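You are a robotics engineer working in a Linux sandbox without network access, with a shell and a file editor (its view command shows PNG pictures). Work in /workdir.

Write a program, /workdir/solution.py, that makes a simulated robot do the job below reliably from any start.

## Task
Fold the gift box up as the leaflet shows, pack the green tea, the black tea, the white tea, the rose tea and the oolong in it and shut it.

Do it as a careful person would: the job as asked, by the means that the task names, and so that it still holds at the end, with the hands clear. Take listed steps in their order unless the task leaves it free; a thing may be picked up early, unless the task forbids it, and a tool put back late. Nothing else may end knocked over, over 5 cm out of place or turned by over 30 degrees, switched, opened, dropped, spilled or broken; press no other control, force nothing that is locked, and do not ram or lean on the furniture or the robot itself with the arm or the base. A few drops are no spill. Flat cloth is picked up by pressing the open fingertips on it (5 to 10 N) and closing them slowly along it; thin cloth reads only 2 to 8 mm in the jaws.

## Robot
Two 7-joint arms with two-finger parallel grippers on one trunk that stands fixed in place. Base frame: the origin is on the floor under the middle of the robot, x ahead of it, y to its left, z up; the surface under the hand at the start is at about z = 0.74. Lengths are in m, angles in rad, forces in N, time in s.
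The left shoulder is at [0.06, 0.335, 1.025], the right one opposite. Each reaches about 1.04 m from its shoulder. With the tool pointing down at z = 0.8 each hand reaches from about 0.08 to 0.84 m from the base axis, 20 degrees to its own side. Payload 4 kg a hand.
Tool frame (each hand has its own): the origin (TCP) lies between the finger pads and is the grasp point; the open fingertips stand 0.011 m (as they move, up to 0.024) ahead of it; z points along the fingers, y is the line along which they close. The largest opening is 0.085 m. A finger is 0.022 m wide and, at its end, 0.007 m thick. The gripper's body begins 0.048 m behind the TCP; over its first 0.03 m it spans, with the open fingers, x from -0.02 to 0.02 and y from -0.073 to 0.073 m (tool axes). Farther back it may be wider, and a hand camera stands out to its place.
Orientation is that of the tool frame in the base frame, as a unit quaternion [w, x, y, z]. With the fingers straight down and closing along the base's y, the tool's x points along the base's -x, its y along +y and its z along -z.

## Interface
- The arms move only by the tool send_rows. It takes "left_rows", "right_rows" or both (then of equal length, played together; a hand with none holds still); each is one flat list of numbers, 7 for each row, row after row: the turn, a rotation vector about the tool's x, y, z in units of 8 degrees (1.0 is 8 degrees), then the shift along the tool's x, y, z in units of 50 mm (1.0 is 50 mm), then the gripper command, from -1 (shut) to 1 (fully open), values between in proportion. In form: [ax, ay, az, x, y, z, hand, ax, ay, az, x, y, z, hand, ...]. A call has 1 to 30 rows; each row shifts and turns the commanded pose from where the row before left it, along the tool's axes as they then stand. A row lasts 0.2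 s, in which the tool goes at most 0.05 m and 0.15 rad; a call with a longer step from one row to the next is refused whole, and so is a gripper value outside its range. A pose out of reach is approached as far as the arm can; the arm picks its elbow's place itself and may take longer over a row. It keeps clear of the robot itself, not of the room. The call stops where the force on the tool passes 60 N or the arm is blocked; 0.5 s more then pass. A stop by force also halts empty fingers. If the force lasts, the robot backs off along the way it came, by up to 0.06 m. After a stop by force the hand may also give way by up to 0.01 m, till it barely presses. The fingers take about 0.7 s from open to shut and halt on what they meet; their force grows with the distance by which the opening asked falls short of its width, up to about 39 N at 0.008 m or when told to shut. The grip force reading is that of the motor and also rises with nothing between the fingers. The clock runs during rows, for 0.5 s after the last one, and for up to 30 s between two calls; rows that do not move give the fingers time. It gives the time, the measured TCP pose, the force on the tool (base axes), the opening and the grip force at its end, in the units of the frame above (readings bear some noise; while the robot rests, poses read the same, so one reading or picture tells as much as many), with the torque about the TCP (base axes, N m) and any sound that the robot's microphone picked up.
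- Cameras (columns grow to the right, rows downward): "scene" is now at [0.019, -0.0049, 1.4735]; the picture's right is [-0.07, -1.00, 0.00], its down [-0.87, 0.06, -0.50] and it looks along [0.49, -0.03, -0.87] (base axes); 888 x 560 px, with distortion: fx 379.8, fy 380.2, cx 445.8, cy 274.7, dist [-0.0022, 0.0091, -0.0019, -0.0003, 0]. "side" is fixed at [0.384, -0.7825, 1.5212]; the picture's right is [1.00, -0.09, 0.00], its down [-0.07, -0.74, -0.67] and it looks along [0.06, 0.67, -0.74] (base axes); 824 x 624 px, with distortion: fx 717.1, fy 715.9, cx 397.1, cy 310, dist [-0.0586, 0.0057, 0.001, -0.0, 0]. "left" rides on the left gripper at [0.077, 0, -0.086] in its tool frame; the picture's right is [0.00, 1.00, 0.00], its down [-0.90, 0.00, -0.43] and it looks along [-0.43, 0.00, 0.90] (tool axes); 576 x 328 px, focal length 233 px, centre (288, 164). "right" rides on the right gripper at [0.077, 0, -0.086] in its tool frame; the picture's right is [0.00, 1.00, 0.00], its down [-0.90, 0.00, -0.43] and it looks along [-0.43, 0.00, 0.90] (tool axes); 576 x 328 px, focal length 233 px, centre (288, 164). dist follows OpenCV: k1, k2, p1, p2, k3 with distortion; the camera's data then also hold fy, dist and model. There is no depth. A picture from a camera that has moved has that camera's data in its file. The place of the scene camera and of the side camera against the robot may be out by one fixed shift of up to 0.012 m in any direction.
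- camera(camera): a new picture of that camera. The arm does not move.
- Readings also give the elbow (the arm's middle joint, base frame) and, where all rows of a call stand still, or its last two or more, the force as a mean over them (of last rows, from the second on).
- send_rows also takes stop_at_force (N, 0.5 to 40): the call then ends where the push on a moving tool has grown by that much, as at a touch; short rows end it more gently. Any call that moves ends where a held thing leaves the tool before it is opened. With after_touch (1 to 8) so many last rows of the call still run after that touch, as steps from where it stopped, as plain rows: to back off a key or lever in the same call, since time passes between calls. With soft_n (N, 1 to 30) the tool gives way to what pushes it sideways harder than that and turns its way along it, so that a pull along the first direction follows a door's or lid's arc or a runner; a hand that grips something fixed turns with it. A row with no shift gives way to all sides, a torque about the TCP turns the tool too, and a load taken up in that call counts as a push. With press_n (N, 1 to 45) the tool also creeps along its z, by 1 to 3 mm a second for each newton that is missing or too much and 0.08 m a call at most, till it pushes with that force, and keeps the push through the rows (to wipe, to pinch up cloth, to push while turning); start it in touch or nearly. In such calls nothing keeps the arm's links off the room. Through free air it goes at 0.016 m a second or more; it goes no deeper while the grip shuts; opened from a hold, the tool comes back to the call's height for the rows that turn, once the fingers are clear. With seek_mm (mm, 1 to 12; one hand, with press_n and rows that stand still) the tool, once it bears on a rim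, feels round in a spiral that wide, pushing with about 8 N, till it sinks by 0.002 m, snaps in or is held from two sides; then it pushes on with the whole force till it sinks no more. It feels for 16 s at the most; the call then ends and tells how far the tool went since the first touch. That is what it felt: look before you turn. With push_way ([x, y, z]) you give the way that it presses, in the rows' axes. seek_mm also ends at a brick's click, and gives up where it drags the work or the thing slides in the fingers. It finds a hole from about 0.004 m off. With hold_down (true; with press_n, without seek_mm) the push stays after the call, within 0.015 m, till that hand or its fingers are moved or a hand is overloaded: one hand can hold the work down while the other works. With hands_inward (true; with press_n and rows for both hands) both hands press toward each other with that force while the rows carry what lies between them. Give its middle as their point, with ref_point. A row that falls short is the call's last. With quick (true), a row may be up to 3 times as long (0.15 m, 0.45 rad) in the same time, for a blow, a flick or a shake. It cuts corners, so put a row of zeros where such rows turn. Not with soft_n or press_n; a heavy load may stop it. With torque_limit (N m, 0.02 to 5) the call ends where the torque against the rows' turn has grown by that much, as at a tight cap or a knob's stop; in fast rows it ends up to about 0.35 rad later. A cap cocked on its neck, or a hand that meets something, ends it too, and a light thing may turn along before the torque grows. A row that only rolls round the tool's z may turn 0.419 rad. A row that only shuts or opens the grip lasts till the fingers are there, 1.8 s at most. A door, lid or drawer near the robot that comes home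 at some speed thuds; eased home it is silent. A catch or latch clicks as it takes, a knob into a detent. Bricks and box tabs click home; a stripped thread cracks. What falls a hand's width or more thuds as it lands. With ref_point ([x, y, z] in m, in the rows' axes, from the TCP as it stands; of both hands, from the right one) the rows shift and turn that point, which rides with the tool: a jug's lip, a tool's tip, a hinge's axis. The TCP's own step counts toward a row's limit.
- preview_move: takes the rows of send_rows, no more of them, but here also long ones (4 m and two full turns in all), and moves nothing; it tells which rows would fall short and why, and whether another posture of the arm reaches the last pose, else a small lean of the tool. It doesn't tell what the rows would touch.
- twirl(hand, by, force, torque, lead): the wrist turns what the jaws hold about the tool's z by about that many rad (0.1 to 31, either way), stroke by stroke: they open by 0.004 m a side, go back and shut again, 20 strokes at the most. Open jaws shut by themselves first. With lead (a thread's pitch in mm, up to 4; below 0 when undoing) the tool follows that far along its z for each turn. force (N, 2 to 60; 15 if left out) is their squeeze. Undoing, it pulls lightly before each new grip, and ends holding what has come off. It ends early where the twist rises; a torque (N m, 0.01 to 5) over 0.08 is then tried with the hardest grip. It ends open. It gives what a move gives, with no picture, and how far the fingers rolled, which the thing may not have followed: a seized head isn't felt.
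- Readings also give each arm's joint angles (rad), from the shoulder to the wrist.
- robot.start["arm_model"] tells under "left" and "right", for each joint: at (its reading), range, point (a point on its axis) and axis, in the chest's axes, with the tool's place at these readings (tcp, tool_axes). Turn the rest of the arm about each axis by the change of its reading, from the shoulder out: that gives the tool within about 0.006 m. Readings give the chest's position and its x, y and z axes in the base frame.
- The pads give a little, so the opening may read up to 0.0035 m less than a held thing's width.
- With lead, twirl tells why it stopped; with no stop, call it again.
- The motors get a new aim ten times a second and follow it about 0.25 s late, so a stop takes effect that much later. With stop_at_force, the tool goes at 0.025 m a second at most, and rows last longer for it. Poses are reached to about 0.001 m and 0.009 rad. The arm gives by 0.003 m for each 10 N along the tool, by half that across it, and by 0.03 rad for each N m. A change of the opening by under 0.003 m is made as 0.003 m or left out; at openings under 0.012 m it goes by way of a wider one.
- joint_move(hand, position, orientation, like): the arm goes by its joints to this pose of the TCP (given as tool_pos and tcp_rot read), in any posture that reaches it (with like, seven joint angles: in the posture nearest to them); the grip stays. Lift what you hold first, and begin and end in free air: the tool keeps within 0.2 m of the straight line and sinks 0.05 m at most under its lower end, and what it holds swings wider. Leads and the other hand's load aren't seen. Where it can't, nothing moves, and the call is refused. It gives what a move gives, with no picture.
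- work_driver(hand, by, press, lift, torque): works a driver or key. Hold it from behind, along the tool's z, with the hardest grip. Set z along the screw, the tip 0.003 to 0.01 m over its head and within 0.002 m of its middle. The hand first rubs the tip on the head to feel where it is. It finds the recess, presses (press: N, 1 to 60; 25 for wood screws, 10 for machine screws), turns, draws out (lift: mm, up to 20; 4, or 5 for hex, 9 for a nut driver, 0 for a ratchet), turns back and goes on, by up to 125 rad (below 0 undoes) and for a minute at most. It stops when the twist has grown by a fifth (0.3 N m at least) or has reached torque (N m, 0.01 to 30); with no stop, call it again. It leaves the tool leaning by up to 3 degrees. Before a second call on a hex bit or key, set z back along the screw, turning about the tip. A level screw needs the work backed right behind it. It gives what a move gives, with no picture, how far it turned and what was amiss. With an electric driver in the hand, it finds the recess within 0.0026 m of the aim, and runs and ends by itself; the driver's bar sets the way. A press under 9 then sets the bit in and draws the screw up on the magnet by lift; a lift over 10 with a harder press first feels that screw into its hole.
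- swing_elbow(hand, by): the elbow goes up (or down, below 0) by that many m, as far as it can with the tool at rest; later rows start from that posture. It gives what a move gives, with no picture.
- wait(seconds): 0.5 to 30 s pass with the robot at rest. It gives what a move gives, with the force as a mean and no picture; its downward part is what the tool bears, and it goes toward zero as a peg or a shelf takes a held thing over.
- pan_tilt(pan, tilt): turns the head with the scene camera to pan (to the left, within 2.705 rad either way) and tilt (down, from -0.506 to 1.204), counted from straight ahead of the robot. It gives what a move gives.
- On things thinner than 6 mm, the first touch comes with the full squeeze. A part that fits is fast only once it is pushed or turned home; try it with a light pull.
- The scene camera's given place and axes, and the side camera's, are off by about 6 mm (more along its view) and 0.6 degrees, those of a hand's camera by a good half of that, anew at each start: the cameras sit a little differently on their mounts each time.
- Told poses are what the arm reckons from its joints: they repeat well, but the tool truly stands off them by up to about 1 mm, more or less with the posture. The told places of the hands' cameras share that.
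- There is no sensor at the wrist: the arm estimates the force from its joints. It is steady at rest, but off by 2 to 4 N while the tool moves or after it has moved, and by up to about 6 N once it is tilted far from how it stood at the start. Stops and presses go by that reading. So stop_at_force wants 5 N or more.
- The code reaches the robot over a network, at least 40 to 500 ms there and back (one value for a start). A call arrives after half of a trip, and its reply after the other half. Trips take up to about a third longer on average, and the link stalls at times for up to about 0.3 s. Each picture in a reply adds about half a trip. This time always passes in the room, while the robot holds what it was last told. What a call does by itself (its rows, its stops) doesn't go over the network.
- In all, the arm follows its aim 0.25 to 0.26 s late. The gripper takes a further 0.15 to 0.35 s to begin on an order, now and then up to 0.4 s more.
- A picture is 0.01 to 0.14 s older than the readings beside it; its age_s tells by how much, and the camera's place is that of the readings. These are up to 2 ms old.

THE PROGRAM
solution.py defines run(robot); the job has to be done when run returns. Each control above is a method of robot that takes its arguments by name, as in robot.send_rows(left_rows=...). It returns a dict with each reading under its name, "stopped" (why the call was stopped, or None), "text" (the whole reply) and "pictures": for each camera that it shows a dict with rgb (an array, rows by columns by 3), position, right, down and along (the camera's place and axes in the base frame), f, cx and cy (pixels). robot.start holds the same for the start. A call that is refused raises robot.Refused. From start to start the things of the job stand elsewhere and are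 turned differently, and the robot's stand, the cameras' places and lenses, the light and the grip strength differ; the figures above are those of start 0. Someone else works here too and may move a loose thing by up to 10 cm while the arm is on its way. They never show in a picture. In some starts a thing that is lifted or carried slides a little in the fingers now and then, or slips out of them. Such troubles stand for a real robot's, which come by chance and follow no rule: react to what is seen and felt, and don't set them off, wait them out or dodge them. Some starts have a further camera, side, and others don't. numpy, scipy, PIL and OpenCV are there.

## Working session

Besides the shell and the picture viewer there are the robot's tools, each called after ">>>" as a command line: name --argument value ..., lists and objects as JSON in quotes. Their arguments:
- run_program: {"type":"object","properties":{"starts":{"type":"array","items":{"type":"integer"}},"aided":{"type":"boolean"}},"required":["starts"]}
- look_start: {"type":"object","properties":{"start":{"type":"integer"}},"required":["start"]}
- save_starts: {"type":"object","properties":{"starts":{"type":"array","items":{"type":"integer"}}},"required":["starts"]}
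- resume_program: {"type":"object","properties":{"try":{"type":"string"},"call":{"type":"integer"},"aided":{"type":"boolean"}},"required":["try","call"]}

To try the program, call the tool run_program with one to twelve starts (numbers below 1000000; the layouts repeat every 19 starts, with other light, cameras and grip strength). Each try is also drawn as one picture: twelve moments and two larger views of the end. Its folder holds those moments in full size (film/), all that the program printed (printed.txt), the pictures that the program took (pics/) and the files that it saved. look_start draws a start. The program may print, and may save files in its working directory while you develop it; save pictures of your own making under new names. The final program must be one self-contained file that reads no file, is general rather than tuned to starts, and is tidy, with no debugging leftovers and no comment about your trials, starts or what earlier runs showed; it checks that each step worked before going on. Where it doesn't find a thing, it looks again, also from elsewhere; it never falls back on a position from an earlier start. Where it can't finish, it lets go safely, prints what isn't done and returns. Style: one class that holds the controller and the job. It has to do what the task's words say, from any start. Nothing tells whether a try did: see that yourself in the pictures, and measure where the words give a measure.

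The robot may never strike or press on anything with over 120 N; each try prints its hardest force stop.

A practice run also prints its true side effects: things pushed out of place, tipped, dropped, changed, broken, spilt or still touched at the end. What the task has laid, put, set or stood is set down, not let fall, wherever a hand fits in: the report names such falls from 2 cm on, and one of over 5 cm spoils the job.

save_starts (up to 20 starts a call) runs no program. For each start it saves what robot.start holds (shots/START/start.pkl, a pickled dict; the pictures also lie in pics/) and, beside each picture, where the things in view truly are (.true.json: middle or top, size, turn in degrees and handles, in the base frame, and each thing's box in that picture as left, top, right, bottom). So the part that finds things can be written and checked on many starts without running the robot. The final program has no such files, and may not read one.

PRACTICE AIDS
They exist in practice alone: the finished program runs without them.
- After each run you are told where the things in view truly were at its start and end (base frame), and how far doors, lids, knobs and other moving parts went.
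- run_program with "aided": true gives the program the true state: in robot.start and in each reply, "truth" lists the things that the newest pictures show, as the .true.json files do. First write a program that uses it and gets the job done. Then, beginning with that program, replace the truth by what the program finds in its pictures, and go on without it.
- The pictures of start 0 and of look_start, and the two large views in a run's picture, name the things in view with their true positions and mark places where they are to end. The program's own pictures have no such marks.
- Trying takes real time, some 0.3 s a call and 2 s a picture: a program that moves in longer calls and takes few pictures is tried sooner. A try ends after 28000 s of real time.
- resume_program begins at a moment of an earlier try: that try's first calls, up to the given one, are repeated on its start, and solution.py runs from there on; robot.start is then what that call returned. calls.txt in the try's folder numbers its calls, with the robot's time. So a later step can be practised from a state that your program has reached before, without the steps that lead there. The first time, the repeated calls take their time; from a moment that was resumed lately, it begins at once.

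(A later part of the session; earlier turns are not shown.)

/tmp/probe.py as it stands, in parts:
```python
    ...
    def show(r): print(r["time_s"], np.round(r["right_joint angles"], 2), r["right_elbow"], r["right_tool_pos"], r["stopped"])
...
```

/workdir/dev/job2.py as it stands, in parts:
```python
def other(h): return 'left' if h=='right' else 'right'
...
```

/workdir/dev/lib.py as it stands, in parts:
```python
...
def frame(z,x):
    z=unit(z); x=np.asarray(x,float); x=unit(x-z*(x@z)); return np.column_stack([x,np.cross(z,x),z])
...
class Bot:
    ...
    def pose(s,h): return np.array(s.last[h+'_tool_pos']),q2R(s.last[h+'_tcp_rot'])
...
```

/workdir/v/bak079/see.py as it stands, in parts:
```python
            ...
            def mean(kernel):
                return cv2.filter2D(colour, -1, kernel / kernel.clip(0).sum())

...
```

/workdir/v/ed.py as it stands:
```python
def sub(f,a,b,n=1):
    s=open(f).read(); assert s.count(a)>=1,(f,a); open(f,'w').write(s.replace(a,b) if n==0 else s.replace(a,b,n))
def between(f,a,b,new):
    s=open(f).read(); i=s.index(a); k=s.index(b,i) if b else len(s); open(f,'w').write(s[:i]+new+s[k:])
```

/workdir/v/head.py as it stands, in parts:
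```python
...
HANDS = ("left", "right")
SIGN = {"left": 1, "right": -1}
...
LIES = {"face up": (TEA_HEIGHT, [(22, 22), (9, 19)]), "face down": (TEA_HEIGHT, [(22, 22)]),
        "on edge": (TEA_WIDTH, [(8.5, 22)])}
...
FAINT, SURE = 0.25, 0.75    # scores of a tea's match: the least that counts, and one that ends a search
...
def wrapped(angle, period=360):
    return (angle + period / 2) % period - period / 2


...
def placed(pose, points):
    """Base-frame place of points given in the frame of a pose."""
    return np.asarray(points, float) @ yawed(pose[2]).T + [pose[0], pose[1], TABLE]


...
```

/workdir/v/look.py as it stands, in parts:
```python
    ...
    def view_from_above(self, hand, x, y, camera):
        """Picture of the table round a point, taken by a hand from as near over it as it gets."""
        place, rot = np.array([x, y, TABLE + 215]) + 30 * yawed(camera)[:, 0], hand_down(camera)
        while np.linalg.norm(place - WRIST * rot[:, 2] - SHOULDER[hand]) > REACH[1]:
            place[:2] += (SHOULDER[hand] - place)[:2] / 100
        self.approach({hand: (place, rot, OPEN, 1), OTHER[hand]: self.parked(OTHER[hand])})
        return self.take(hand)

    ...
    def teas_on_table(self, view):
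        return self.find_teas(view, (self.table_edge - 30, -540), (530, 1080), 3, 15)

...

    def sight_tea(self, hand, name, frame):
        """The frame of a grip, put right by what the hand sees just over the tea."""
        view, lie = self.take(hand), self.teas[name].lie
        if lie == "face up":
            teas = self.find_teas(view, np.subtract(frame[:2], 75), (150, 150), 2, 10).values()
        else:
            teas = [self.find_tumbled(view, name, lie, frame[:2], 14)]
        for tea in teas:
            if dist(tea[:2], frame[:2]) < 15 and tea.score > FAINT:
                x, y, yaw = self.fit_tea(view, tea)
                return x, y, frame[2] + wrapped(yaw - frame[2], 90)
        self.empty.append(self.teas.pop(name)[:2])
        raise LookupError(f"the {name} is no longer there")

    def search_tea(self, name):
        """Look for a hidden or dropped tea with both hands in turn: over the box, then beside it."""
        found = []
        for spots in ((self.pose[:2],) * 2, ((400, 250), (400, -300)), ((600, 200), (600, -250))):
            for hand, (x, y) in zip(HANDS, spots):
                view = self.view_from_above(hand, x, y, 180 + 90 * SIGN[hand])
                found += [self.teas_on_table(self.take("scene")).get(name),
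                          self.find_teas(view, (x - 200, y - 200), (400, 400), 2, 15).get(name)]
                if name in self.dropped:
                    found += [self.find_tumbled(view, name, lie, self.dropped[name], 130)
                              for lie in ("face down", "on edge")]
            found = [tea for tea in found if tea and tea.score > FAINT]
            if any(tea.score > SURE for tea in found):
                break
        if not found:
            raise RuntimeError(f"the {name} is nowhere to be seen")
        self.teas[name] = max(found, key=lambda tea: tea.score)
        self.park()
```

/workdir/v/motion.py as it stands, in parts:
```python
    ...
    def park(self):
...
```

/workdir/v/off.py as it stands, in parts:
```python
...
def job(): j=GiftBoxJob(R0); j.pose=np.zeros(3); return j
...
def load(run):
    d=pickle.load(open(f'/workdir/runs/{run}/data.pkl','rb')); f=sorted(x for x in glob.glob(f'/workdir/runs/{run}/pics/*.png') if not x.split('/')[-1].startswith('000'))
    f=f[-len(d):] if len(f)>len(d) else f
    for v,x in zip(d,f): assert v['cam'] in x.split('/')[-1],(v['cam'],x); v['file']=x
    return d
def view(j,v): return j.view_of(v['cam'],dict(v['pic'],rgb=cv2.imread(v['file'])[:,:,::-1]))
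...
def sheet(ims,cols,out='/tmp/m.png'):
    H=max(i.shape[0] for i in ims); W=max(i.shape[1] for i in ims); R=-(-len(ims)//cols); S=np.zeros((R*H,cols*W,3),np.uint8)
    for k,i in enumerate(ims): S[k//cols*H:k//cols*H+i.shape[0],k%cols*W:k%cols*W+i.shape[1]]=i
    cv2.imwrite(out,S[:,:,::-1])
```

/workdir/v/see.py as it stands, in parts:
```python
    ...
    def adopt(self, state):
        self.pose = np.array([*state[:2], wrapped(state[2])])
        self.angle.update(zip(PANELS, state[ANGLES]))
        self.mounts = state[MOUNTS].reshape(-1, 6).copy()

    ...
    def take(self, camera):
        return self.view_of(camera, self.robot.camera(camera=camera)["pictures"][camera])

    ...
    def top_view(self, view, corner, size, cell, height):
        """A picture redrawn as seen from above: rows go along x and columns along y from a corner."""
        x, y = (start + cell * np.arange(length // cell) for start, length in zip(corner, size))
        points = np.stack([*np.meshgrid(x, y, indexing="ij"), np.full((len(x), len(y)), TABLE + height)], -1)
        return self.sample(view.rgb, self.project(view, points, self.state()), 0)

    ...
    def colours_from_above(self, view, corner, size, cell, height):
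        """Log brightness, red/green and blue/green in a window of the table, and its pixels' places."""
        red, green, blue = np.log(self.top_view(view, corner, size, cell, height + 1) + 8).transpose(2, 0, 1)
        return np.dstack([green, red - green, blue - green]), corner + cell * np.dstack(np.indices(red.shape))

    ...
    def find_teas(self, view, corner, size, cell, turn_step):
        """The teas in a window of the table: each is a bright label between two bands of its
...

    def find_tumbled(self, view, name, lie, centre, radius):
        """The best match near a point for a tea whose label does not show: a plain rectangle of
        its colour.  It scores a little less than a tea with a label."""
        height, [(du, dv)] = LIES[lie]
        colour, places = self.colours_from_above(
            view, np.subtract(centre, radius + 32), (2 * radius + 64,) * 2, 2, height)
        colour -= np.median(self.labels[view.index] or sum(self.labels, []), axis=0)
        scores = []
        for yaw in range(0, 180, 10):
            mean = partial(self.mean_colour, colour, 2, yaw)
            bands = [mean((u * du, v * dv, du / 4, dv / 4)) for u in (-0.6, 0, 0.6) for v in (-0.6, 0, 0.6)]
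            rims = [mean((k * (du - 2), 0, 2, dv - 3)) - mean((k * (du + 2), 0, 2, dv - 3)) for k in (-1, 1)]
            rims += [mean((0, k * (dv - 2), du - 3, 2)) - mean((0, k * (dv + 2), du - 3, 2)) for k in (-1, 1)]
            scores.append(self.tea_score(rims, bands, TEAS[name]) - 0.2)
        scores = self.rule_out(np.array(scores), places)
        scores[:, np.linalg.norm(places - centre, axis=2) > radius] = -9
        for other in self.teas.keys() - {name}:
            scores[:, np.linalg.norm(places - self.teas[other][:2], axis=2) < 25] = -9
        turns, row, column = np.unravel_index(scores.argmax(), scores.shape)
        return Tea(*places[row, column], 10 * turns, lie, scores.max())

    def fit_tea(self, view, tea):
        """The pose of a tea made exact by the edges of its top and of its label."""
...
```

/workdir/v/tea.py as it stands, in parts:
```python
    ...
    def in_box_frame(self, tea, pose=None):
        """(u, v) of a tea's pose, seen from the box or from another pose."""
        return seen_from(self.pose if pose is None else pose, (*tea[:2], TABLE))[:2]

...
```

```bash
cd /workdir; cat v/off.py; cat v/t18.py; ls runs/083_start33/pics | tr '\n' ' '; ls runs | tail -20
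```

```text
"""offline harness: builds the class from the parts"""
import pickle,json,time,glob,sys
exec("".join(open('/workdir/v/'+f).read() for f in ('head.py','motion.py','see.py','look.py','fold.py','tea.py','job.py')))
np.set_printoptions(precision=1,suppress=True,linewidth=200)
class R0: start=pickle.load(open('/workdir/shots/0/start.pkl','rb')); Refused=KeyError
def job(): j=GiftBoxJob(R0); j.pose=np.zeros(3); return j
def things(t): return {x['name']:x for x in (t['things'] if isinstance(t,dict) else t)}
def tpose(t,k=0): return np.array([1000*t['centre'][0],1000*t['centre'][1],t['yaw']+k])

SHORT = {"front wall": "A", "wall top": "B", "inner wall": "C", "back wall": "D", "lid": "E", "flap": "F"}
def short(n): return SHORT.get(n) or "".join(w[0] for w in n.split())
def hinge_name(n): return n[9:].replace("lid wing", "wing").replace("lid flap", "flap")
def load(run):
    d=pickle.load(open(f'/workdir/runs/{run}/data.pkl','rb')); f=sorted(x for x in glob.glob(f'/workdir/runs/{run}/pics/*.png') if not x.split('/')[-1].startswith('000'))
    f=f[-len(d):] if len(f)>len(d) else f
    for v,x in zip(d,f): assert v['cam'] in x.split('/')[-1],(v['cam'],x); v['file']=x
    return d
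def view(j,v): return j.view_of(v['cam'],dict(v['pic'],rgb=cv2.imread(v['file'])[:,:,::-1]))
def overlay(j,v,state=None,z=1):
    state=j.state() if state is None else state
    im=cv2.resize(v.rgb.astype(np.uint8),None,fx=2,fy=2,interpolation=cv2.INTER_CUBIC); L=j.draw(v,state,j.panel_frames(state)); m=((L>0)&(L<255)).astype(np.uint8)
    e=cv2.morphologyEx(L,cv2.MORPH_GRADIENT,np.ones((2,2)))>0; im2=im.copy(); im2[e]=(0,255,255)
    ys,xs=np.nonzero(L); a,b,c,d=max(ys.min()-15,0),ys.max()+15,max(xs.min()-15,0),xs.max()+15
    return im[a:b,c:d],im2[a:b,c:d]
def sheet(ims,cols,out='/tmp/m.png'):
    H=max(i.shape[0] for i in ims); W=max(i.shape[1] for i in ims); R=-(-len(ims)//cols); S=np.zeros((R*H,cols*W,3),np.uint8)
    for k,i in enumerate(ims): S[k//cols*H:k//cols*H+i.shape[0],k%cols*W:k%cols*W+i.shape[1]]=i
    cv2.imwrite(out,S[:,:,::-1])
from off import *
d=load('081_start33'); j=job(); j.table_edge=295; ims=[]
for v in d:
    if v['n']>80: break
    j.adopt(v['state']); vw=view(j,v)
    if v['tag']=='sight_tea':
        p=1000*np.array(v['read'][v['cam']+'_tool_pos']); f=j.find_teas(vw,p[:2]-75,(150,150),2,10); print(v['n'],list(f),j.white[vw.index].round(2).tolist())
    if v['tag']=='view_from_above' and v['n'] in (16,19,37,40,74,77):
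        n='green tea' if v['n']<60 else 'black tea'
        c=placed(j.pose,((37,142,0),(34,54,0),(-29,76,0))[(v['n']>30)+(v['n']>60)])[:2]
        for lie in ('face down','on edge'):
            r=j.find_tumbled(vw,n,lie,c,14); col,pl=j.colours_from_above(vw,np.array(r[:2])-4,(10,10),2,LIES[lie][0])
            print(v['n'],v['cam'],lie,j.in_box_frame(r),r.yaw,round(float(r.score),2),col.mean((0,1)).round(2).tolist(),j.white[vw.index].round(2).tolist())
        ims.append(cv2.resize(j.top_view(vw,c-70,(140,140),0.5,17 if v['n']<60 else 44).astype(np.uint8),None,fx=1.3,fy=1.3))
sheet(ims,3)
321_right.json 321_right.png 324_left.json 324_left.png 326_left.json 326_left.png 334_scene.json 334_scene.png 335_left.json 335_left.png 336_right.json 336_right.png 338_left.json 338_left.png 339_scene.json 339_scene.png 341_right.json 341_right.png 342_scene.json 342_scene.png 346_left.json 346_left.png 348_left.json 348_left.png 356_scene.json 356_scene.png 357_left.json 357_left.png 358_right.json 358_right.png 360_left.json 360_left.png 361_scene.json 361_scene.png 363_right.json 363_right.png 364_scene.json 364_scene.png 366_left.json 366_left.png 367_scene.json 367_scene.png 369_right.json 369_right.png 370_scene.json 370_scene.png 374_left.json 374_left.png 376_left.json 376_left.png 384_scene.json 384_scene.png 385_left.json 385_left.png 386_right.json 386_right.png 388_left.json 388_left.png 389_scene.json 389_scene.png 391_right.json 391_right.png 392_scene.json 392_scene.png 395_scene.json 395_scene.png 396_left.json 396_left.png 397_right.json 397_right.png 400_left.json 400_left.png 402_left.json 402_left.png 410_scene.json 410_scene.png 411_left.json 411_left.png 412_right.json 412_right.png 414_left.json 414_left.png 415_scene.json 415_scene.png 417_right.json 417_right.png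 418_scene.json 418_scene.png 422_left.json 422_left.png 424_left.json 424_left.png 432_scene.json 432_scene.png 433_left.json 433_left.png 434_right.json 434_right.png 437_left.json 437_left.png 439_left.json 439_left.png 447_scene.json 447_scene.png 448_left.json 448_left.png 449_right.json 449_right.png 452_left.json 452_left.png 454_left.json 454_left.png 462_scene.json 462_scene.png 463_left.json 463_left.png 464_right.json 464_right.png 466_left.json 466_left.png 467_scene.json 467_scene.png 469_right.json 469_right.png 470_scene.json 470_scene.png 474_left.json 474_left.png 476_left.json 476_left.png 484_scene.json 484_scene.png 485_left.json 485_left.png 486_right.json 486_right.png 489_left.json 489_left.png 491_left.json 491_left.png 499_scene.json 499_scene.png 500_left.json 500_left.png 501_right.json 501_right.png 504_right.json 504_right.png 506_right.json 506_right.png 514_scene.json 514_scene.png 515_left.json 515_left.png 516_right.json 516_right.png 518_left.json 518_left.png 519_scene.json 519_scene.png 521_right.json 521_right.png 522_scene.json 522_scene.png 526_right.json 526_right.png 528_right.json 528_right.png 535_scene.json 535_scene.png 536_left.json 536_left.png 537_right.json 537_right.png 539_left.json 539_left.png 540_scene.json 540_scene.png 542_right.json 542_right.png 543_scene.json 543_scene.png 547_right.json 547_right.png 549_right.json 549_right.png 556_scene.json 556_scene.png 557_left.json 557_left.png 558_right.json 558_right.png 560_left.json 560_left.png 561_scene.json 561_scene.png 563_right.json 563_right.png 564_scene.json 564_scene.png 566_left.json 566_left.png 567_scene.json 567_scene.png 569_right.json 569_right.png 570_scene.json 570_scene.png 572_left.json 572_left.png 573_scene.json 573_scene.png 575_right.json 575_right.png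 576_scene.json 576_scene.png 580_left.json 580_left.png 583_scene.json 583_scene.png 584_left.json 584_left.png 585_right.json 585_right.png 587_left.json 587_left.png 588_scene.json 588_scene.png 590_right.json 590_right.png 591_scene.json 591_scene.png 593_left.json 593_left.png 594_scene.json 594_scene.png 596_right.json 596_right.png 597_scene.json 597_scene.png 599_left.json 599_left.png 600_scene.json 600_scene.png 602_right.json 602_right.png 603_scene.json 603_scene.png 607_left.json 607_left.png 610_scene.json 610_scene.png 611_left.json 611_left.png 612_right.json 612_right.png 614_left.json 614_left.png 615_scene.json 615_scene.png 617_right.json 617_right.png 618_scene.json 618_scene.png 620_left.json 620_left.png 621_scene.json 621_scene.png 623_right.json 623_right.png 624_scene.json 624_scene.png 626_left.json 626_left.png 627_scene.json 627_scene.png 629_right.json 629_right.png 630_scene.json 630_scene.png 633_scene.json 633_scene.png 634_left.json 634_left.png 635_right.json 635_right.png 638_right.json 638_right.png 640_right.json 640_right.png 648_scene.json 648_scene.png 649_left.json 649_left.png 650_right.json 650_right.png 652_left.json 652_left.png 653_scene.json 653_scene.png 655_right.json 655_right.png 656_scene.json 656_scene.png 659_scene.json 659_scene.png 660_left.json 660_left.png 661_right.json 661_right.png 664_left.json 664_left.png 665_right.json 665_right.png 684_scene.json 684_scene.png 685_left.json 685_left.png 686_right.json 686_right.png 074_start13
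074_start17
074_start3
074_start5
074_start7
075_start7
076_start19
076_start21
076_start23
076_start29
076_start30
076_start33
077_start30
078_start30
079_start30
079_start33
080_start33
081_start33
082_start33
083_start33
```

```bash
cd /workdir/v; cat > t19.py <<'EOF'
from off import *
d=load('083_start33'); j=job(); j.table_edge=258; ims=[]
for v in d:
    j.adopt(v['state']); vw=view(j,v)
    if 'after' in v: j.table_edge=v['after']['edge']
    if v['tag']=='sight_tea' and v['n']<195:
        p=1000*np.array(v['read'][v['cam']+'_tool_pos']); f=j.find_teas(vw,p[:2]-75,(150,150),2,10)
    if v['tag'] in('view_from_above','sight_tea') and 195<v['n']<236:
        c=placed(j.pose,(35,-130,0))[:2]
        for lie in ('face down','on edge'):
            r=j.find_tumbled(vw,'rose tea',lie,c,50); col,pl=j.colours_from_above(vw,np.array(r[:2])-4,(10,10),2,LIES[lie][0])
            print(v['n'],v['tag'],v['cam'],lie,j.in_box_frame(r),r.yaw,round(float(r.score),2),(col.mean((0,1))-np.median(j.labels[vw.index] or sum(j.labels, []), axis=0)).round(2).tolist())
        ims.append(cv2.resize(j.top_view(vw,c-70,(140,140),0.5,17).astype(np.uint8),None,fx=1,fy=1))
sheet(ims,4)
EOF
python3 t19.py
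```

```text
197 view_from_above left face down [  40.9 -112. ] 70 -0.33 [-0.5699999928474426, -0.029999999329447746, 0.07999999821186066]
197 view_from_above left on edge [  33. -136.] 80 0.94 [-0.12999999523162842, 0.3100000023841858, 0.1599999964237213]
200 view_from_above right face down [  33.1 -148. ] 0 0.77 [-0.05000000074505806, 0.28999999165534973, 0.18000000715255737]
200 view_from_above right on edge [  25. -122.] 30 0.28 [-0.029999999329447746, 0.28999999165534973, 0.18000000715255737]
205 sight_tea right face down [  35.1 -148. ] 0 0.77 [-0.17000000178813934, 0.28999999165534973, 0.18000000715255737]
205 sight_tea right on edge [  33. -136.] 30 0.41 [-0.14000000059604645, 0.28999999165534973, 0.18000000715255737]
207 sight_tea right face down [  37.1 -150. ] 0 0.84 [-0.15000000596046448, 0.28999999165534973, 0.18000000715255737]
207 sight_tea right on edge [  51.  -137.9] 130 0.45 [-0.15000000596046448, 0.28999999165534973, 0.18000000715255737]
218 view_from_above left face down [  34.9 -110. ] 40 -0.3 [-0.5199999809265137, -0.03999999910593033, 0.07000000029802322]
218 view_from_above left on edge [  33. -136.] 80 0.93 [-0.10999999940395355, 0.3100000023841858, 0.1599999964237213]
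221 view_from_above right face down [  33.1 -146. ] 0 0.76 [-0.05000000074505806, 0.2800000011920929, 0.18000000715255737]
221 view_from_above right on edge [  23. -120.] 30 0.27 [-0.019999999552965164, 0.2800000011920929, 0.18000000715255737]
226 sight_tea right face down [  35.1 -148. ] 0 0.83 [-0.09000000357627869, 0.30000001192092896, 0.17000000178813934]
226 sight_tea right on edge [  31. -136.] 30 0.36 [-0.03999999910593033, 0.28999999165534973, 0.18000000715255737]
228 sight_tea right face down [  33.1 -148. ] 0 0.74 [-0.25, 0.30000001192092896, 0.17000000178813934]
228 sight_tea right on edge [  23. -132.] 130 0.43 [-0.23000000417232513, 0.30000001192092896, 0.17000000178813934]
```

View /tmp/m.png

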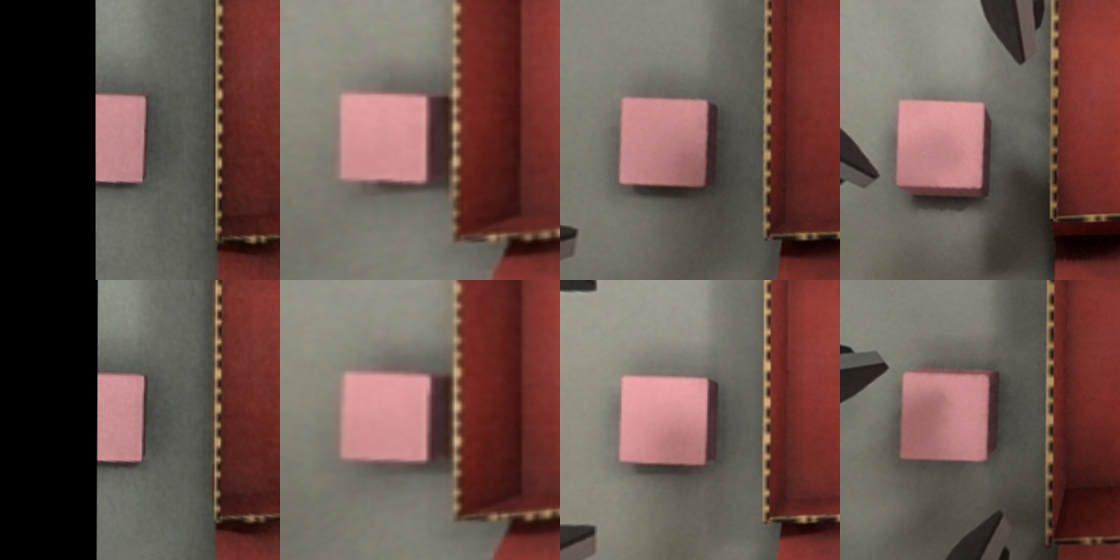

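```bash
cd /workdir/v; cat ed.py; python3 - <<'EOF'
from ed import *
sub('see.py','''        colour -= np.median(self.labels''','''        unseen = cv2.dilate((colour[..., 0] < 2.1).astype(np.uint8), np.ones((31, 31))) > 0
        colour -= np.median(self.labels''')
sub('see.py','''        scores[:, np.linalg.norm(places - centre, axis=2) > radius] = -9
''','''        scores[:, unseen | (np.linalg.norm(places - centre, axis=2) > radius)] = -9
''')
between('see.py','''    def find_tumbled(self''','''        height, [(du, dv)] = LIES[lie]''','''    def find_tumbled(self, view, name, centre, radius):
        """The best match near a point for a tea whose label does not show."""
        return max((self.find_plain(view, name, lie, centre, radius) for lie in ("face down", "on edge")),
                   key=lambda tea: tea.score)

    def find_plain(self, view, name, lie, centre, radius):
        """The best match for a plain rectangle of a tea's colour, clear of the picture's border.
        It scores a little less than a tea with a label."""
''')
EOF
sed -n '/def find_tumbled/,/def fit_tea/p' see.py
```

```text
def sub(f,a,b,n=1):
    s=open(f).read(); assert s.count(a)>=1,(f,a); open(f,'w').write(s.replace(a,b) if n==0 else s.replace(a,b,n))
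def between(f,a,b,new):
    s=open(f).read(); i=s.index(a); k=s.index(b,i) if b else len(s); open(f,'w').write(s[:i]+new+s[k:])
    def find_tumbled(self, view, name, centre, radius):
        """The best match near a point for a tea whose label does not show."""
        return max((self.find_plain(view, name, lie, centre, radius) for lie in ("face down", "on edge")),
                   key=lambda tea: tea.score)

    def find_plain(self, view, name, lie, centre, radius):
        """The best match for a plain rectangle of a tea's colour, clear of the picture's border.
        It scores a little less than a tea with a label."""
        height, [(du, dv)] = LIES[lie]
        colour, places = self.colours_from_above(
            view, np.subtract(centre, radius + 32), (2 * radius + 64,) * 2, 2, height)
        unseen = cv2.dilate((colour[..., 0] < 2.1).astype(np.uint8), np.ones((31, 31))) > 0
        colour -= np.median(self.labels[view.index] or sum(self.labels, []), axis=0)
        scores = []
        for yaw in range(0, 180, 10):
            mean = partial(self.mean_colour, colour, 2, yaw)
            bands = [mean((u * du, v * dv, du / 4, dv / 4)) for u in (-0.6, 0, 0.6) for v in (-0.6, 0, 0.6)]
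            rims = [mean((k * (du - 2), 0, 2, dv - 3)) - mean((k * (du + 2), 0, 2, dv - 3)) for k in (-1, 1)]
            rims += [mean((0, k * (dv - 2), du - 3, 2)) - mean((0, k * (dv + 2), du - 3, 2)) for k in (-1, 1)]
            scores.append(self.tea_score(rims, bands, TEAS[name]) - 0.2)
        scores = self.rule_out(np.array(scores), places)
        scores[:, unseen | (np.linalg.norm(places - centre, axis=2) > radius)] = -9
        for other in self.teas.keys() - {name}:
            scores[:, np.linalg.norm(places - self.teas[other][:2], axis=2) < 25] = -9
        turns, row, column = np.unravel_index(scores.argmax(), scores.shape)
        return Tea(*places[row, column], 10 * turns, lie, scores.max())

    def fit_tea(self, view, tea):
```

```bash
cd /workdir/v; python3 - <<'EOF'
from ed import *
sub('see.py','cv2.dilate((colour[..., 0] < 2.1).astype(np.uint8), np.ones((31, 31))) > 0','cv2.blur(np.float32(colour[..., 0] < 2.1), (31, 31)) > 0.03')
between('look.py','''    def sight_tea(self''',None,'''    def sight_tea(self, hand, name, frame):
        """The frame of a grip, put right by what the hand sees just over the tea."""
        view, lie = self.take(hand), self.teas[name].lie
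        if lie == "face up":
            teas = self.find_teas(view, np.subtract(frame[:2], 75), (150, 150), 2, 10).values()
        else:
            teas = [self.find_tumbled(view, name, frame[:2], 24)]
        for tea in teas:
            if dist(tea[:2], frame[:2]) < (15 if lie == "face up" else 25) and tea.score > FAINT:
                if tea.lie != lie:
                    self.teas[name] = tea
                    raise LookupError(f"the {name} lies {tea.lie}")
                x, y, yaw = self.fit_tea(view, tea)
                return x, y, frame[2] + wrapped(yaw - frame[2], 90)
        self.empty.append(self.teas.pop(name)[:2])
        raise LookupError(f"the {name} is no longer there")

    def search_tea(self, name):
        """Look for a hidden or dropped tea with both hands in turn: over the box, then beside it."""
        found = []
        for spots in ((self.pose[:2],) * 2, ((400, 250), (400, -300)), ((600, 200), (600, -250))):
            for hand, (x, y) in zip(HANDS, spots):
                view = self.view_from_above(hand, x, y, 180 + 90 * SIGN[hand])
                found += [self.teas_on_table(self.take("scene")).get(name),
                          self.find_teas(view, (x - 200, y - 200), (400, 400), 2, 15).get(name),
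                          name in self.dropped and self.find_tumbled(view, name, self.dropped[name], 130)]
            found = [tea for tea in found if tea and tea.score > FAINT
                     and all(dist(tea[:2], other[:2]) > 25 for other in self.teas.values())]
            if any(tea.score > SURE for tea in found):
                break
        if not found:
            raise RuntimeError(f"the {name} is nowhere to be seen")
        self.teas[name] = max(found, key=lambda tea: tea.score)
        self.park()

''')
EOF
sed -i "s/for lie in ('face down','on edge'):/for lie in (0,):/; s/j.find_tumbled(vw,'rose tea',lie,c,50)/j.find_tumbled(vw,'rose tea',c,50); lie=r.lie/" t19.py; python3 t19.py | cut -c1-90; cat motion.py fold.py
```

```text
197 view_from_above left on edge [  14.9 -108.1] 40 -0.25 [-0.5299999713897705, -0.0399999
200 view_from_above right face down [  33.1 -148. ] 0 0.77 [-0.05000000074505806, 0.289999
205 sight_tea right face down [  35.1 -148. ] 0 0.77 [-0.17000000178813934, 0.289999991655
207 sight_tea right face down [  37.1 -150. ] 0 0.84 [-0.15000000596046448, 0.289999991655
218 view_from_above left on edge [  14.9 -108.1] 40 -0.23 [-0.47999998927116394, -0.039999
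221 view_from_above right face down [  33.1 -146. ] 0 0.76 [-0.05000000074505806, 0.280000
226 sight_tea right face down [  35.1 -148. ] 0 0.83 [-0.09000000357627869, 0.300000011920
228 sight_tea right face down [  33.1 -148. ] 0 0.74 [-0.25, 0.30000001192092896, 0.170000
    # ------------------------------------------------------------------ moving

    def measured(self, hand):
        w, x, y, z = self.reply[hand + "_tcp_rot"]
        return (1000 * np.array(self.reply[hand + "_tool_pos"]),
                Rotation.from_quat([x, y, z, w]).as_matrix())

    def opening(self, hand):
        return 1000 * self.reply[hand + "_grip_width"]

    def force(self, hand):
        """Force on the hand, in the axes of the box."""
        return np.array(self.reply[hand + "_force"]) @ yawed(self.pose[2])

    def at(self, point, rot, opening=0, rows=1, offset=(0, 0, 0), frame=None):
        """Waypoint that puts the middle of the fingertips, or a point offset from it in the
        tool's axes, at a point of the box frame (or of another one)."""
        frame = self.pose if frame is None else frame
        rot = yawed(frame[2]) @ rot
        lead = np.array([0, 0, finger_length(opening)]) + offset
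        return placed(frame, point) - rot @ lead, rot, opening, rows

    def ball_at(self, centre, rot, rows=1):
        """Waypoint for the centre of the shut fingertips' rounding."""
        return self.at(centre, rot, 0, rows, offset=(0, 0, -TIP_RADIUS))

    def still(self, hand, seconds):
        return (*self.aim[hand], round(seconds / 0.2))

    def plan(self, hand, way, step):
        """Rows that lead through the waypoints, each with the aim at which it ends."""
        place, rot, _ = self.aim[hand]
        rows = []
        for goal, goal_rot, opening, least in way:
            spin = Rotation.from_matrix(rot.T @ goal_rot).as_rotvec(degrees=True)
            count = int(np.ceil(max(least, np.linalg.norm(goal - place) / step,
                                    np.linalg.norm(spin) / 8) - 1e-6))
            shift = (goal - place) / count
            for _ in range(count):
                row = [*(spin / count / 8), *(shift @ rot / 50), 2 * opening / OPEN - 1]
                place = place + shift
                rot = rot @ Rotation.from_rotvec(spin / count, degrees=True).as_matrix()
                rows.append((row, (place, rot, opening)))
        return rows

    def move(self, ways, step=45):
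        """Play the waypoints of one or both hands; raises RuntimeError if they fall short."""
        plans = {hand: self.plan(hand, way, step) for hand, way in ways.items()}
        length = max(map(len, plans.values()))
        for rows in plans.values():
            row, aim = rows[-1]
            rows += [([0] * 6 + row[6:], aim)] * (length - len(rows))
        for first in range(0, length, 30):
            self.reply = self.robot.send_rows(**{
                hand + "_rows": [float(x) for row, _ in rows[first:first + 30] for x in row]
                for hand, rows in plans.items()})
            why = self.reply["stopped"]
            self.clicks += str(self.reply.get("heard")).count("click")
            if not why and "out of reach" not in self.reply["text"]:
                for hand, rows in plans.items():
                    self.aim[hand] = rows[first:first + 30][-1][1]
                continue
            row = re.search(r"row (\d+)", why or "")
            index = min(first + (int(row.group(1)) - 1 if row else 0), length - 1)
            rest = {hand: [(*aim, 1) for _, aim in plans[hand][index:]] if hand in plans
                    else [self.still(hand, 0.2)] for hand in HANDS}
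            for hand in HANDS if why else plans:
                self.aim[hand] = (*self.measured(hand), rest[hand][0][2])
            if why and "left the tool" in why and not self.carrying:
                return self.move(rest, step)    # only a panel has slid off a finger
            raise RuntimeError(why or "a pose is out of reach")

    def go(self, hand, *way, step=45):
        self.move({hand: way}, step)

    def swing(self, hand, goal):
        """Waypoints to a goal in free air: the wrist turns the way that it has room for, and passes
        in front of its shoulder."""
        def azimuth(rot):
            middle = 180 + 135 * SIGN[hand]
            upright = Rotation.align_vectors([[0, 0, -1]], [rot[:, 2]])[0].as_matrix() @ rot
            return middle + wrapped(np.degrees(np.arctan2(upright[1, 0], upright[0, 0])) - middle)

        place, rot, _ = self.aim[hand]
        start, end = azimuth(rot), azimuth(goal[1])
        rots = [rot, goal[1]] if abs(end - start) < 120 else [rot, hand_down((start + end) / 2), goal[1]]
        turns = Slerp(np.linspace(0, 1, len(rots)), Rotation.from_matrix(rots))
        way = []
        for part in (0.25, 0.5, 0.75):
            spot, rot = place + part * (goal[0] - place), turns(part).as_matrix()
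            while np.linalg.norm(spot - WRIST * rot[:, 2] - SHOULDER[hand]) < REACH[0] + 10:
                spot[0] += 5
            way.append((spot, rot, goal[2], 1))
        return way + [goal]

    def approach(self, goals):
        """Bring hands through free air to the waypoints from which their work begins."""
        self.move({hand: self.swing(hand, goal) for hand, goal in goals.items()})

    @staticmethod
    def parked(hand):
        """Waypoint high at the hand's own side, from where its camera looks at the box."""
        side = SIGN[hand]
        return np.array([450, BOX_Y + 275 * side, 960]), hand_down(180 + 90 * side, 58, 90 * side), OPEN, 1

    def park(self):
        rises = {}
        for hand, (place, rot, opening) in self.aim.items():
            if place[2] < TABLE + 130:
                rises[hand] = [(np.array([*place[:2], TABLE + 130]), rot, opening, 1)]
        if rises:
            with suppress(RuntimeError):    # a stretched arm rises only part of the way
                self.move(rises)
        self.approach({hand: self.parked(hand) for hand in HANDS})
        for hand in HANDS:
            self.restore_posture(hand)

    def restore_posture(self, hand):
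        """Unwind a parked arm whose wrist has flipped over, which brings its elbow in the other's way."""
        if np.abs(np.subtract(self.reply[hand + "_joint angles"], POSTURE[hand])).max() > 1.8:
            with suppress(self.robot.Refused):
                self.reply = self.robot.joint_move(
                    hand=hand, position=list(self.reply[hand + "_tool_pos"]),
                    orientation=list(self.reply[hand + "_tcp_rot"]), like=list(POSTURE[hand]))
                self.aim[hand] = (*self.measured(hand), OPEN)

    def back_off(self):
        """After a move has fallen short, let go and draw both hands back along their fingers."""
        for hand in HANDS:
            place, rot = self.measured(hand)
            opening = min(OPEN, self.opening(hand) + 15)
            with suppress(RuntimeError):
                self.go(hand, (place, rot, opening, 4), (place - 60 * rot[:, 2], rot, opening, 3))

    def hold_down(self, hand, u, v, rot, force, shove=(0, 0)):
        """Press the card on the table with the shut fingertips, with a set sideways force too."""
        self.go(hand, self.at((u, v, 8), rot), self.at((u, v, 8), rot), step=25)
        free = self.force(hand)
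        point = np.array([u, v, 4.3 - force / 2.4])
        for attempt in range(4):
            self.go(hand, self.at(point, rot, rows=1 if attempt else 3))
            excess = self.force(hand) - free - (-shove[0], -shove[1], force)
            if np.abs(excess).max() < 3:
                break
            point += np.clip(excess / (1.5, 1.5, 2.3), -6, 6)

    # ------------------------------------------------------------------ folding

    def crease(self, u, v, outward, camera):
        """Makers of waypoints in the upright plane across a crease that lies on the table: out is
        the distance beyond the crease, and tilt leans the hand's top outward."""
        normal = yawed(outward)[:, 0]

        def spot(out, up):
            return np.array([u, v, up]) + out * normal

        def rot(tilt):
            return hand_down(camera, tilt, outward)

        def pad(out, up, tilt, opening=OPEN, rows=1):
            offset = (0, np.sign(rot(tilt)[:, 1] @ normal) * opening / 2, 0)
            return self.at(spot(out, up), rot(tilt), opening, rows, offset)

        def tip(out, up, tilt, rows=1):
            return self.at(spot(out, up), rot(tilt), 0, rows)

        def ball(angle, radius, tilt, depth=0, rows=1):
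            centre = spot(*on_panel(angle, radius, HALF + TIP_RADIUS - depth))
            return self.ball_at(centre, rot(tilt), rows)

        return SimpleNamespace(pad=pad, tip=tip, ball=ball)

    def catch_edge(self, hand, crease, width, preload):
        """Set the outer finger of the open jaws on the table and its pad against a panel's edge."""
        self.go(hand, crease.pad(width + 7, 5, 5, rows=2), crease.pad(width + 7, -2, 5, rows=2),
                crease.pad(width - preload, -2, 5, rows=3), step=30)

    def fold_over(self, hand, panel, u, v, width, top, preload):
        """Fold a side or a wing so far inward that it springs back to upright."""
        side, holder = SIGN[hand], OTHER[hand]
        crease = self.crease(u, side * v, 90 * side, 180)
        hold = (u, -25 * side if "wing" in panel else -5 * side)
        lean = hand_down(180, 28, -90 * side)
        flat = self.angle[panel] < 22
        self.begin({holder: self.at((*hold, 70), lean),
                    hand: crease.pad(width + 7, 60, 5) if flat else crease.tip(width + 14, 60, 30)})
        self.hold_down(holder, *hold, lean, 42, (0, 7 * side))
        if flat:
            self.catch_edge(hand, crease, width, preload)
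            self.go(hand, *(crease.pad(*on_panel(a, width - preload * min(1, (100 - a) / 60)), 5 + a / 4)
                            for a in np.linspace(10, 76, 7)))
            self.go(hand, crease.pad(width + 5, 24, 25), crease.pad(width + 12, 42, 30),
                    crease.tip(width + 14, 42, 30, 4))
        lever = 0.7 * width
        self.go(hand, crease.tip(width + 10, 3, 30, 2), crease.tip(width - 2, 3, 30))
        self.go(hand, *(crease.ball(a, lever, 30, 2.8) for a in np.linspace(45, top, 8)),
                crease.ball(top, lever, 30, 2.8, rows=20))
        self.go(hand, *(crease.ball(a, lever, 30) for a in np.linspace(top - 15, 65, 5)),
                crease.tip(30, 65, 10))

    def fold_side(self, hand, attempt):
        self.fold_over(hand, hand + " side", 0, 91.5, 43, 158, 14 + 2 * attempt)

    def fold_wing(self, hand, attempt):
        self.fold_over(hand, hand + " wing", 212, 86.6, 34.4, 156 + 6 * attempt, 17 + 2 * attempt)

    def fold_ears(self, hand, attempt):
        """Sweep both ears of a side inward and pinch each back against the side, so that it
        springs to square; then set the side upright."""
        side, holder = SIGN[hand], OTHER[hand]
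        lean, down = hand_down(180, 28, -90 * side), hand_down()
        ends = [end for end, name in ((-1, " front ear"), (1, " back ear"))
                if not self.ear_is_in(hand + name)]

        def jaws(end, u, v, z, opening=40, rows=1):
            point = (end * (78.3 + u), side * (v + opening / 2), z)
            return self.at(point, down, opening, rows)

        self.begin({holder: self.at((0, -5 * side, 70), lean),
                    hand: jaws(ends[0] if ends else 1, 36, 145, 60)})
        self.hold_down(holder, 0, -5 * side, lean, 25)
        pinch = 14 - attempt
        for end in ends:
            self.go(hand, jaws(end, 36, 145, 60))
            self.go(hand, *(jaws(end, *point) for point in (
                (36, 145, 22), (37, 120, 22), (38, 100, 9), (36, 75, 9), (28, 66, 9), (-22, 66, 12))), step=20)
            self.go(hand, *(jaws(end, -22, 92 - gap, 14, gap, rows)
                            for gap, rows in ((30, 2), (20, 2), (pinch, 14))))
            self.go(hand, jaws(end, -22, 66, 14, rows=3), jaws(end, 5, 66, 20), jaws(end, 22, 66, 22),
                    jaws(end, 22, 66, 60), step=20)
        tilted = hand_down(180, 15, 90 * side)
        self.go(hand, *(self.at((0, side * v, z), tilted, rows=rows) for v, z, rows in (
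            (120, 62, 1), (120, 30, 1), (95, 30, 3), (95, 30, 2), (120, 30, 1), (120, 62, 1))))

    def on_front(self, angles, radius, v, rot, depth=0, rows=1):
        """Waypoint with the shut fingertips on the outer face of the inner wall, given the angles
        of the front wall, the wall top and the inner wall."""
        point = np.array([-81.5, HALF])
        for total, length in zip(np.cumsum(angles), (43, 6.7, radius)):
            c, s = cos_sin(total)
            point += length * np.array([-c, s])
        point -= (HALF + TIP_RADIUS - depth) * np.array([s, c])
        return self.ball_at((point[0], v, point[1]), rot, rows)

    def crease_front(self, attempt):
        """Bend the inner wall up while the front wall lies flat, so that it stands as a hook."""
        lean = hand_down(270, 35, 0)
        crease = self.crease(-124.5, 0, 180, 90)
        width, preload = 46.5, 9 + 2 * attempt
        self.begin({"left": self.at((0, 0, 65), lean), "right": crease.pad(width + 7, 60, 5)})
        self.hold_down("left", 0, 0, lean, 38, (-5, 0))
        self.catch_edge("right", crease, width, preload)
        self.go("right", *(crease.pad(*on_panel(a, width - preload), min(5, 10 - a / 4))
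                           for a in (10, 20, 30, 40, 50, 55)))
        self.go("right", crease.pad(width + 5, 22, 10), crease.pad(width + 18, 30, 20),
                crease.tip(width + 20, 34, 20, 4))
        self.go("left", self.at((0, 0, 30), lean), self.at((-102, 0, 70), lean))
        self.hold_down("left", -102, 0, lean, 30)

        def rot(bend):
            return hand_down(90, 27 + 0.11 * bend, 180)

        def push(bend, depth, rows):
            return self.on_front((0, bend, 15), 35.5 - bend / 10, 0, rot(bend), depth, rows)

        self.go("right", self.ball_at((-185, 0, 9), hand_down(90, 20, 180)),
                self.ball_at((-165, 0, 9), rot(10), 2))
        self.go("right", *(push(bend, 3.9, 2) for bend in (25, 45, 65, 85, 100)), push(100, 3.9, 3))
        self.go("right", *(push(bend, 0, 1) for bend in (80, 60, 35)), crease.tip(55, 20, 22),
                crease.tip(60, 70, 20))
        self.go("left", self.at((-102, 0, 30), lean), self.at((-60, 0, 70), lean))

    def roll_front(self, attempt):
        """Raise the front wall with the right hand and roll the inner wall over the ears with the
        left; then the right pinches the two walls together and the left presses the tabs home."""
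        lean, roller, presser = hand_down(270, 35, 0), hand_down(270, 40, 0), hand_down(180, 45, 90)
        crease = self.crease(-81.5, -30, 180, 90)
        self.begin({"left": self.at((0, 10, 65), lean), "right": crease.pad(92, 70, 25)})
        self.hold_down("left", 15, 0, lean, 30, (-3, 0))
        raised = self.angle["front wall"]
        if raised < 20:
            self.go("right", crease.pad(86, 35, 33, rows=2), crease.pad(68, 14, 33, rows=2),
                    crease.pad(56, 4.5, 33, rows=2), crease.pad(50, 3.3, 33, rows=2),
                    crease.pad(45, 1.5, 33, rows=2), crease.pad(40, 1, 33, rows=2))
            if np.linalg.norm(self.measured("right")[0] - self.aim["right"][0]) > 16:
                raise RuntimeError("the finger does not get under the front wall")
        else:
            out, up = on_panel(raised - 15, 39)
            self.go("right", crease.pad(out + 40, up + 40, 36), crease.pad(out + 12, up, 36, rows=2))
        self.go("right", *(crease.pad(*on_panel(a, radius), 33 + 0.12 * a, rows=3) for a, radius in (
            (12, 39), (25, 38), (40, 37), (55, 36), (70, 36), (87, 36)) if a > raised - 15))

        def outer(*stages):
            for stage in stages:
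                self.go("right", crease.pad(*stage))

        def press(z, rows=1):
            return self.ball_at((-78, 72, z + TIP_RADIUS), presser, rows)

        outer((0.5, 36, 45, 40, 6), (0.5, 36, 35, 37, 2), (0.5, 36, 25, 36, 2), (0.5, 35, 14, 35, 2))
        self.go("left", self.at((5, 15, 50), lean), self.on_front((87, 88, 15), 28, 15, roller, -14),
                self.on_front((87, 88, 15), 28, 15, roller, 4.4, 3))
        outer((1, 35, 5, 55, 3))
        for bend, depth in ((30, 3.3), (45, 3.9), (58, 4.4)):
            self.go("left", self.on_front((90, 92, bend), 28, 15, roller, depth, 2))
        outer((3, 35, 0, 50, 2), (3, 4.5, 0, 50, 4), (2, 4.5, 0, 36, 2), (1.5, 4.5, 0, 28, 2), (1.5, 5, 0, 24, 2))
        self.go("left", self.ball_at((-30, 15, 35), roller, 2), self.ball_at((-15, 25, 70), lean),
                self.ball_at((0, 100, 75), presser), press(62))
        self.clicks = 0
        outer((1.5, 6, 0, 20, 2))
        self.pinch_front(crease)
        outer((1.5, 3, 0, 5, 3))
        self.go("left", press(54))
        for z in (39, 34, 30):
            self.go("left", press(z, 4))
            for gap in (10, 5):     # easing the pinch lets the inner wall slip down
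                if self.clicks < 2:
                    outer((1.5, 3, 0, gap, 5))
            if self.clicks >= 2:
                break
        self.locked = self.clicks >= 2
        outer((3, 3, 0, 14, 4))
        self.go("left", press(40, 2))
        outer((30, 6, 0, 75, 5), (30, 65, 0, 75, 2))
        self.go("left", press(70, 3))

    def pinch_front(self, crease):
        """Squeeze the inner wall against the front wall low down, again and again till its tabs have
        scraped over the floor to their slots."""
        place, rot, _, _ = crease.pad(1.5, 7, 0, 9.5)
        for _ in range(6):
            self.go("right", (place, rot, 0, 10))
            if self.opening("right") < 11.5:
                return
            self.go("right", (place, rot, self.opening("right") + 4, 3))
        raise RuntimeError("the inner wall does not come down")

    def lock_front(self, attempt):
        """Pinch a front wall together whose tabs have not clicked, and press it home."""
        crease = self.crease(-81.5, -30, 180, 90)
        self.begin({"right": crease.pad(12, 70, 0, 50)})
        self.go("right", crease.pad(12, 5, 0, 50), crease.pad(3, 5, 0, 36, 3), step=20)
        self.pinch_front(crease)
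        self.go("right", crease.pad(9, 7, 0, 24, 4), crease.pad(9, 70, 0, 24))
        self.press_front(attempt)

    def press_front(self, attempt):
        """Press on the top of the front wall, and feel that it has gone all the way down."""
        down = hand_down()
        self.begin({"right": self.at((-78, 0, 70), down)})
        self.go("right", self.at((-78, 0, 52), down), self.at((-78, 0, 32 - 4 * attempt), down, rows=8))
        self.locked = self.measured("right")[0][2] - finger_length(0) < TABLE + 47.5
        self.go("right", self.at((-78, 0, 70), down, rows=2))

    def drag_tray(self):
        """Take the front wall in the right hand and slide the tray to its place."""
        down = hand_down(90)
        self.begin({"right": self.at((-78, 0, 70), down, 40)})
        self.go("right", self.at((-78, 0, 25), down, 40), self.at((-78, 0, 25), down, 7, 5), step=25)
        self.pose, self.locked = self.place.copy(), False
        self.go("right", self.at((-78, 0, 25), down, 7, 4), step=20)
        self.go("right", self.at((-78, 0, 25), down, 40, 4), self.at((-78, 0, 80), down, 40))

    def fold_flap(self, attempt):
        """Fold the lid's flap in only so far that it stays springy: its spring holds the lid shut."""
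        lean = hand_down(180, 25, 180)
        crease = self.crease(278, 0, 0, 90)
        width, preload = 33, 17 + 2 * attempt
        self.begin({"left": self.at((160, 0, 70), lean), "right": crease.pad(width + 8, 70, 5)})
        self.hold_down("left", 160, 0, lean, 42, (7, 0))
        self.catch_edge("right", crease, width + 1, preload + 1)
        self.go("right", *(crease.pad(*on_panel(a, width - preload * min(1, (130 - a) / 90)), 5)
                           for a in np.linspace(10, 76, 7)))
        self.go("right", *(crease.pad(*on_panel(a, width - 6), 5, rows=rows)
                           for a, rows in ((90, 1), (105, 1), (120, 1), (120, 15))))
        self.go("right", crease.pad(15, 24, 5), crease.pad(32, 24, 5), crease.pad(32, 70, 5))

    def raise_back(self, attempt):
        """Hold the tray by its front wall and swing the back wall up by the lid's flap."""
        grip, lean = np.array([-78, 48, 27.0]), hand_down(270, 40, 90)
        back = -lean[:, 2]

        def by_flap(wall, pull, opening=0, up=0, out=0, rows=1):
            c, s = cos_sin(wall)
            crease = np.array([81.5, 0, HALF]) + (196.5 + pull) * np.array([c, 0, s])
            tilt = turn((0, 1, 0), -0.48 * wall)
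            return self.at(crease + tilt @ (out, 0, 12 + up), tilt @ hand_down(90), opening, rows)

        start = max(0, self.angle["back wall"] + 0.78 * self.angle["lid"])
        self.begin({"left": self.at(grip + 70 * back, lean, 30), "right": by_flap(start, 0, 50, 90, 7)})
        self.go("left", self.at(grip, lean, 30), self.at(grip, lean, 7, 4), step=30)
        self.place[0] = PACK_X
        self.pose, self.locked = self.place.copy(), False
        self.move({"left": [self.at(grip, lean, 7, 4)], "right": [by_flap(start, 0, 50, 60, 7, 4)]}, step=20)
        self.go("right", by_flap(start, 0, 50, out=7), by_flap(start, 0, rows=5), step=30)
        self.go("right", *(by_flap(wall, 4) for wall in (start, *range(10, 91, 10), 98, 107) if wall >= start))
        self.go("right", self.still("right", 3))
        self.go("right", *(by_flap(wall, 2) for wall in range(95, 54, -10)), by_flap(48, 1),
                by_flap(48, 1, 40, rows=4), by_flap(48, 1, 40, 50))
        self.go("left", self.at(grip, lean, 20, 4), self.at(grip + 110 * back, lean, 20))

    def shut_lid(self, attempt):
        """Draw the lid down with the rear finger of the open right hand while the front finger
        tucks the flap in; the left hand keeps the tray from sliding, first in front, then behind."""
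        front_rot = turn((1, 0, 0), -25) @ hand_down(180, 26, 180)
        round_rot, back_rot = hand_down(180, 10, 90), hand_down(180, 35, 90)
        stop = np.array([-83.5, 10, 22]) + 11 * front_rot[:, 0]

        def on_lid(wall, lid, distance):
            c, s = cos_sin(wall + lid)
            return (np.array([81.5, 0]) + on_panel(wall, 43, 0)
                    + distance * np.array([c, s]) + HALF * np.array([s, -c]))

        def rear(point, tilt, opening, rows=1):
            return self.at((point[0], -15, point[1]), hand_down(90, tilt, 180), opening, rows,
                           offset=(0, opening / 2, 0))

        def behind_lid(wall, lid, gap=0, up=0):
            point = on_lid(wall, lid, 154.5) - (0, 24) if wall + lid < 92 else on_lid(wall, lid, 130)
            return rear(point + (gap, up), 0, 66)

        def clamp(ajar, flap, press, rows):
            out, up = on_panel(flap, 20)
            out += 153.5 - 129
            return rear(on_lid(90, 90 - ajar, 129 - press), np.degrees(np.arctan2(up, out)) - ajar,
                        np.hypot(out, up), rows)

        wall, lid = self.angle["back wall"], self.angle["lid"] + 2
        high = behind_lid(wall, lid, 18, 70)
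        self.approach({"right": (high[0] + (0, -190, 0), *high[1:])})
        self.begin({"left": self.at(stop + (-10, 0, 60), front_rot), "right": high})
        self.move({"left": [self.at(stop + (-6, 0, 0), front_rot), self.at(stop, front_rot)],
                   "right": [behind_lid(wall, lid, 18)]})
        self.go("right", *(behind_lid(a, lid) for a in np.linspace(wall, max(wall, 80), 6)))
        self.go("right", *(behind_lid(90, max(a, lid - 5)) for a in (5, 12, 20, 28, 36)))
        self.go("right", *(rear(on_lid(90, max(a, lid - 5), 131), 0, 58) for a in (44, 52, 60)))
        self.go("left", self.at(stop + (-15, 10, 4), front_rot),
                self.at((-125, 60, 30), turn((1, 0, 0), -15) @ hand_down(180, 12, 180)),
                self.at((-110, 140, 50), round_rot))
        self.move({"right": [rear(on_lid(90, 68, 131), 0, 58, 3)],
                   "left": [self.at((105, 150, 70), round_rot)]})
        self.go("left", self.at((105, -10, 70), back_rot), self.at((103, -10, 26), back_rot),
                self.at((94, -10, 26), back_rot, rows=2))
        self.go("right", rear(on_lid(90, 73, 129), 8, 58, 2), clamp(17, 45, 0, 3))
        self.move({"right": [clamp(17, a, 4.5 * (a - 60) / 43, 2) for a in (60, 75, 90, 103)],
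                   "left": [self.at((89.5, -10, 26), back_rot, rows=8)]})
        self.go("right", *(clamp(ajar, 103, 4.5, 2) for ajar in (14, 11, 9)))
        for ajar in (7, 5, 3, 1, 0):
            point = on_lid(90, 90 - ajar, 126.8 - 0.2 * ajar)
            self.move({"right": [rear(point, np.degrees(np.arcsin((point[1] - 48.5) / 31)), 31, 2)],
                       "left": [self.at((94 - 0.75 * max(ajar - 3, 0), -10, 26), back_rot, rows=2)]})
        self.go("right", self.still("right", 3), rear((-45, 60), 0, 31, 4), rear((-45, 110), 0, 31))
        self.go("left", self.at((110, -10, 26), back_rot, rows=3), self.at((110, 60, 110), back_rot))
```

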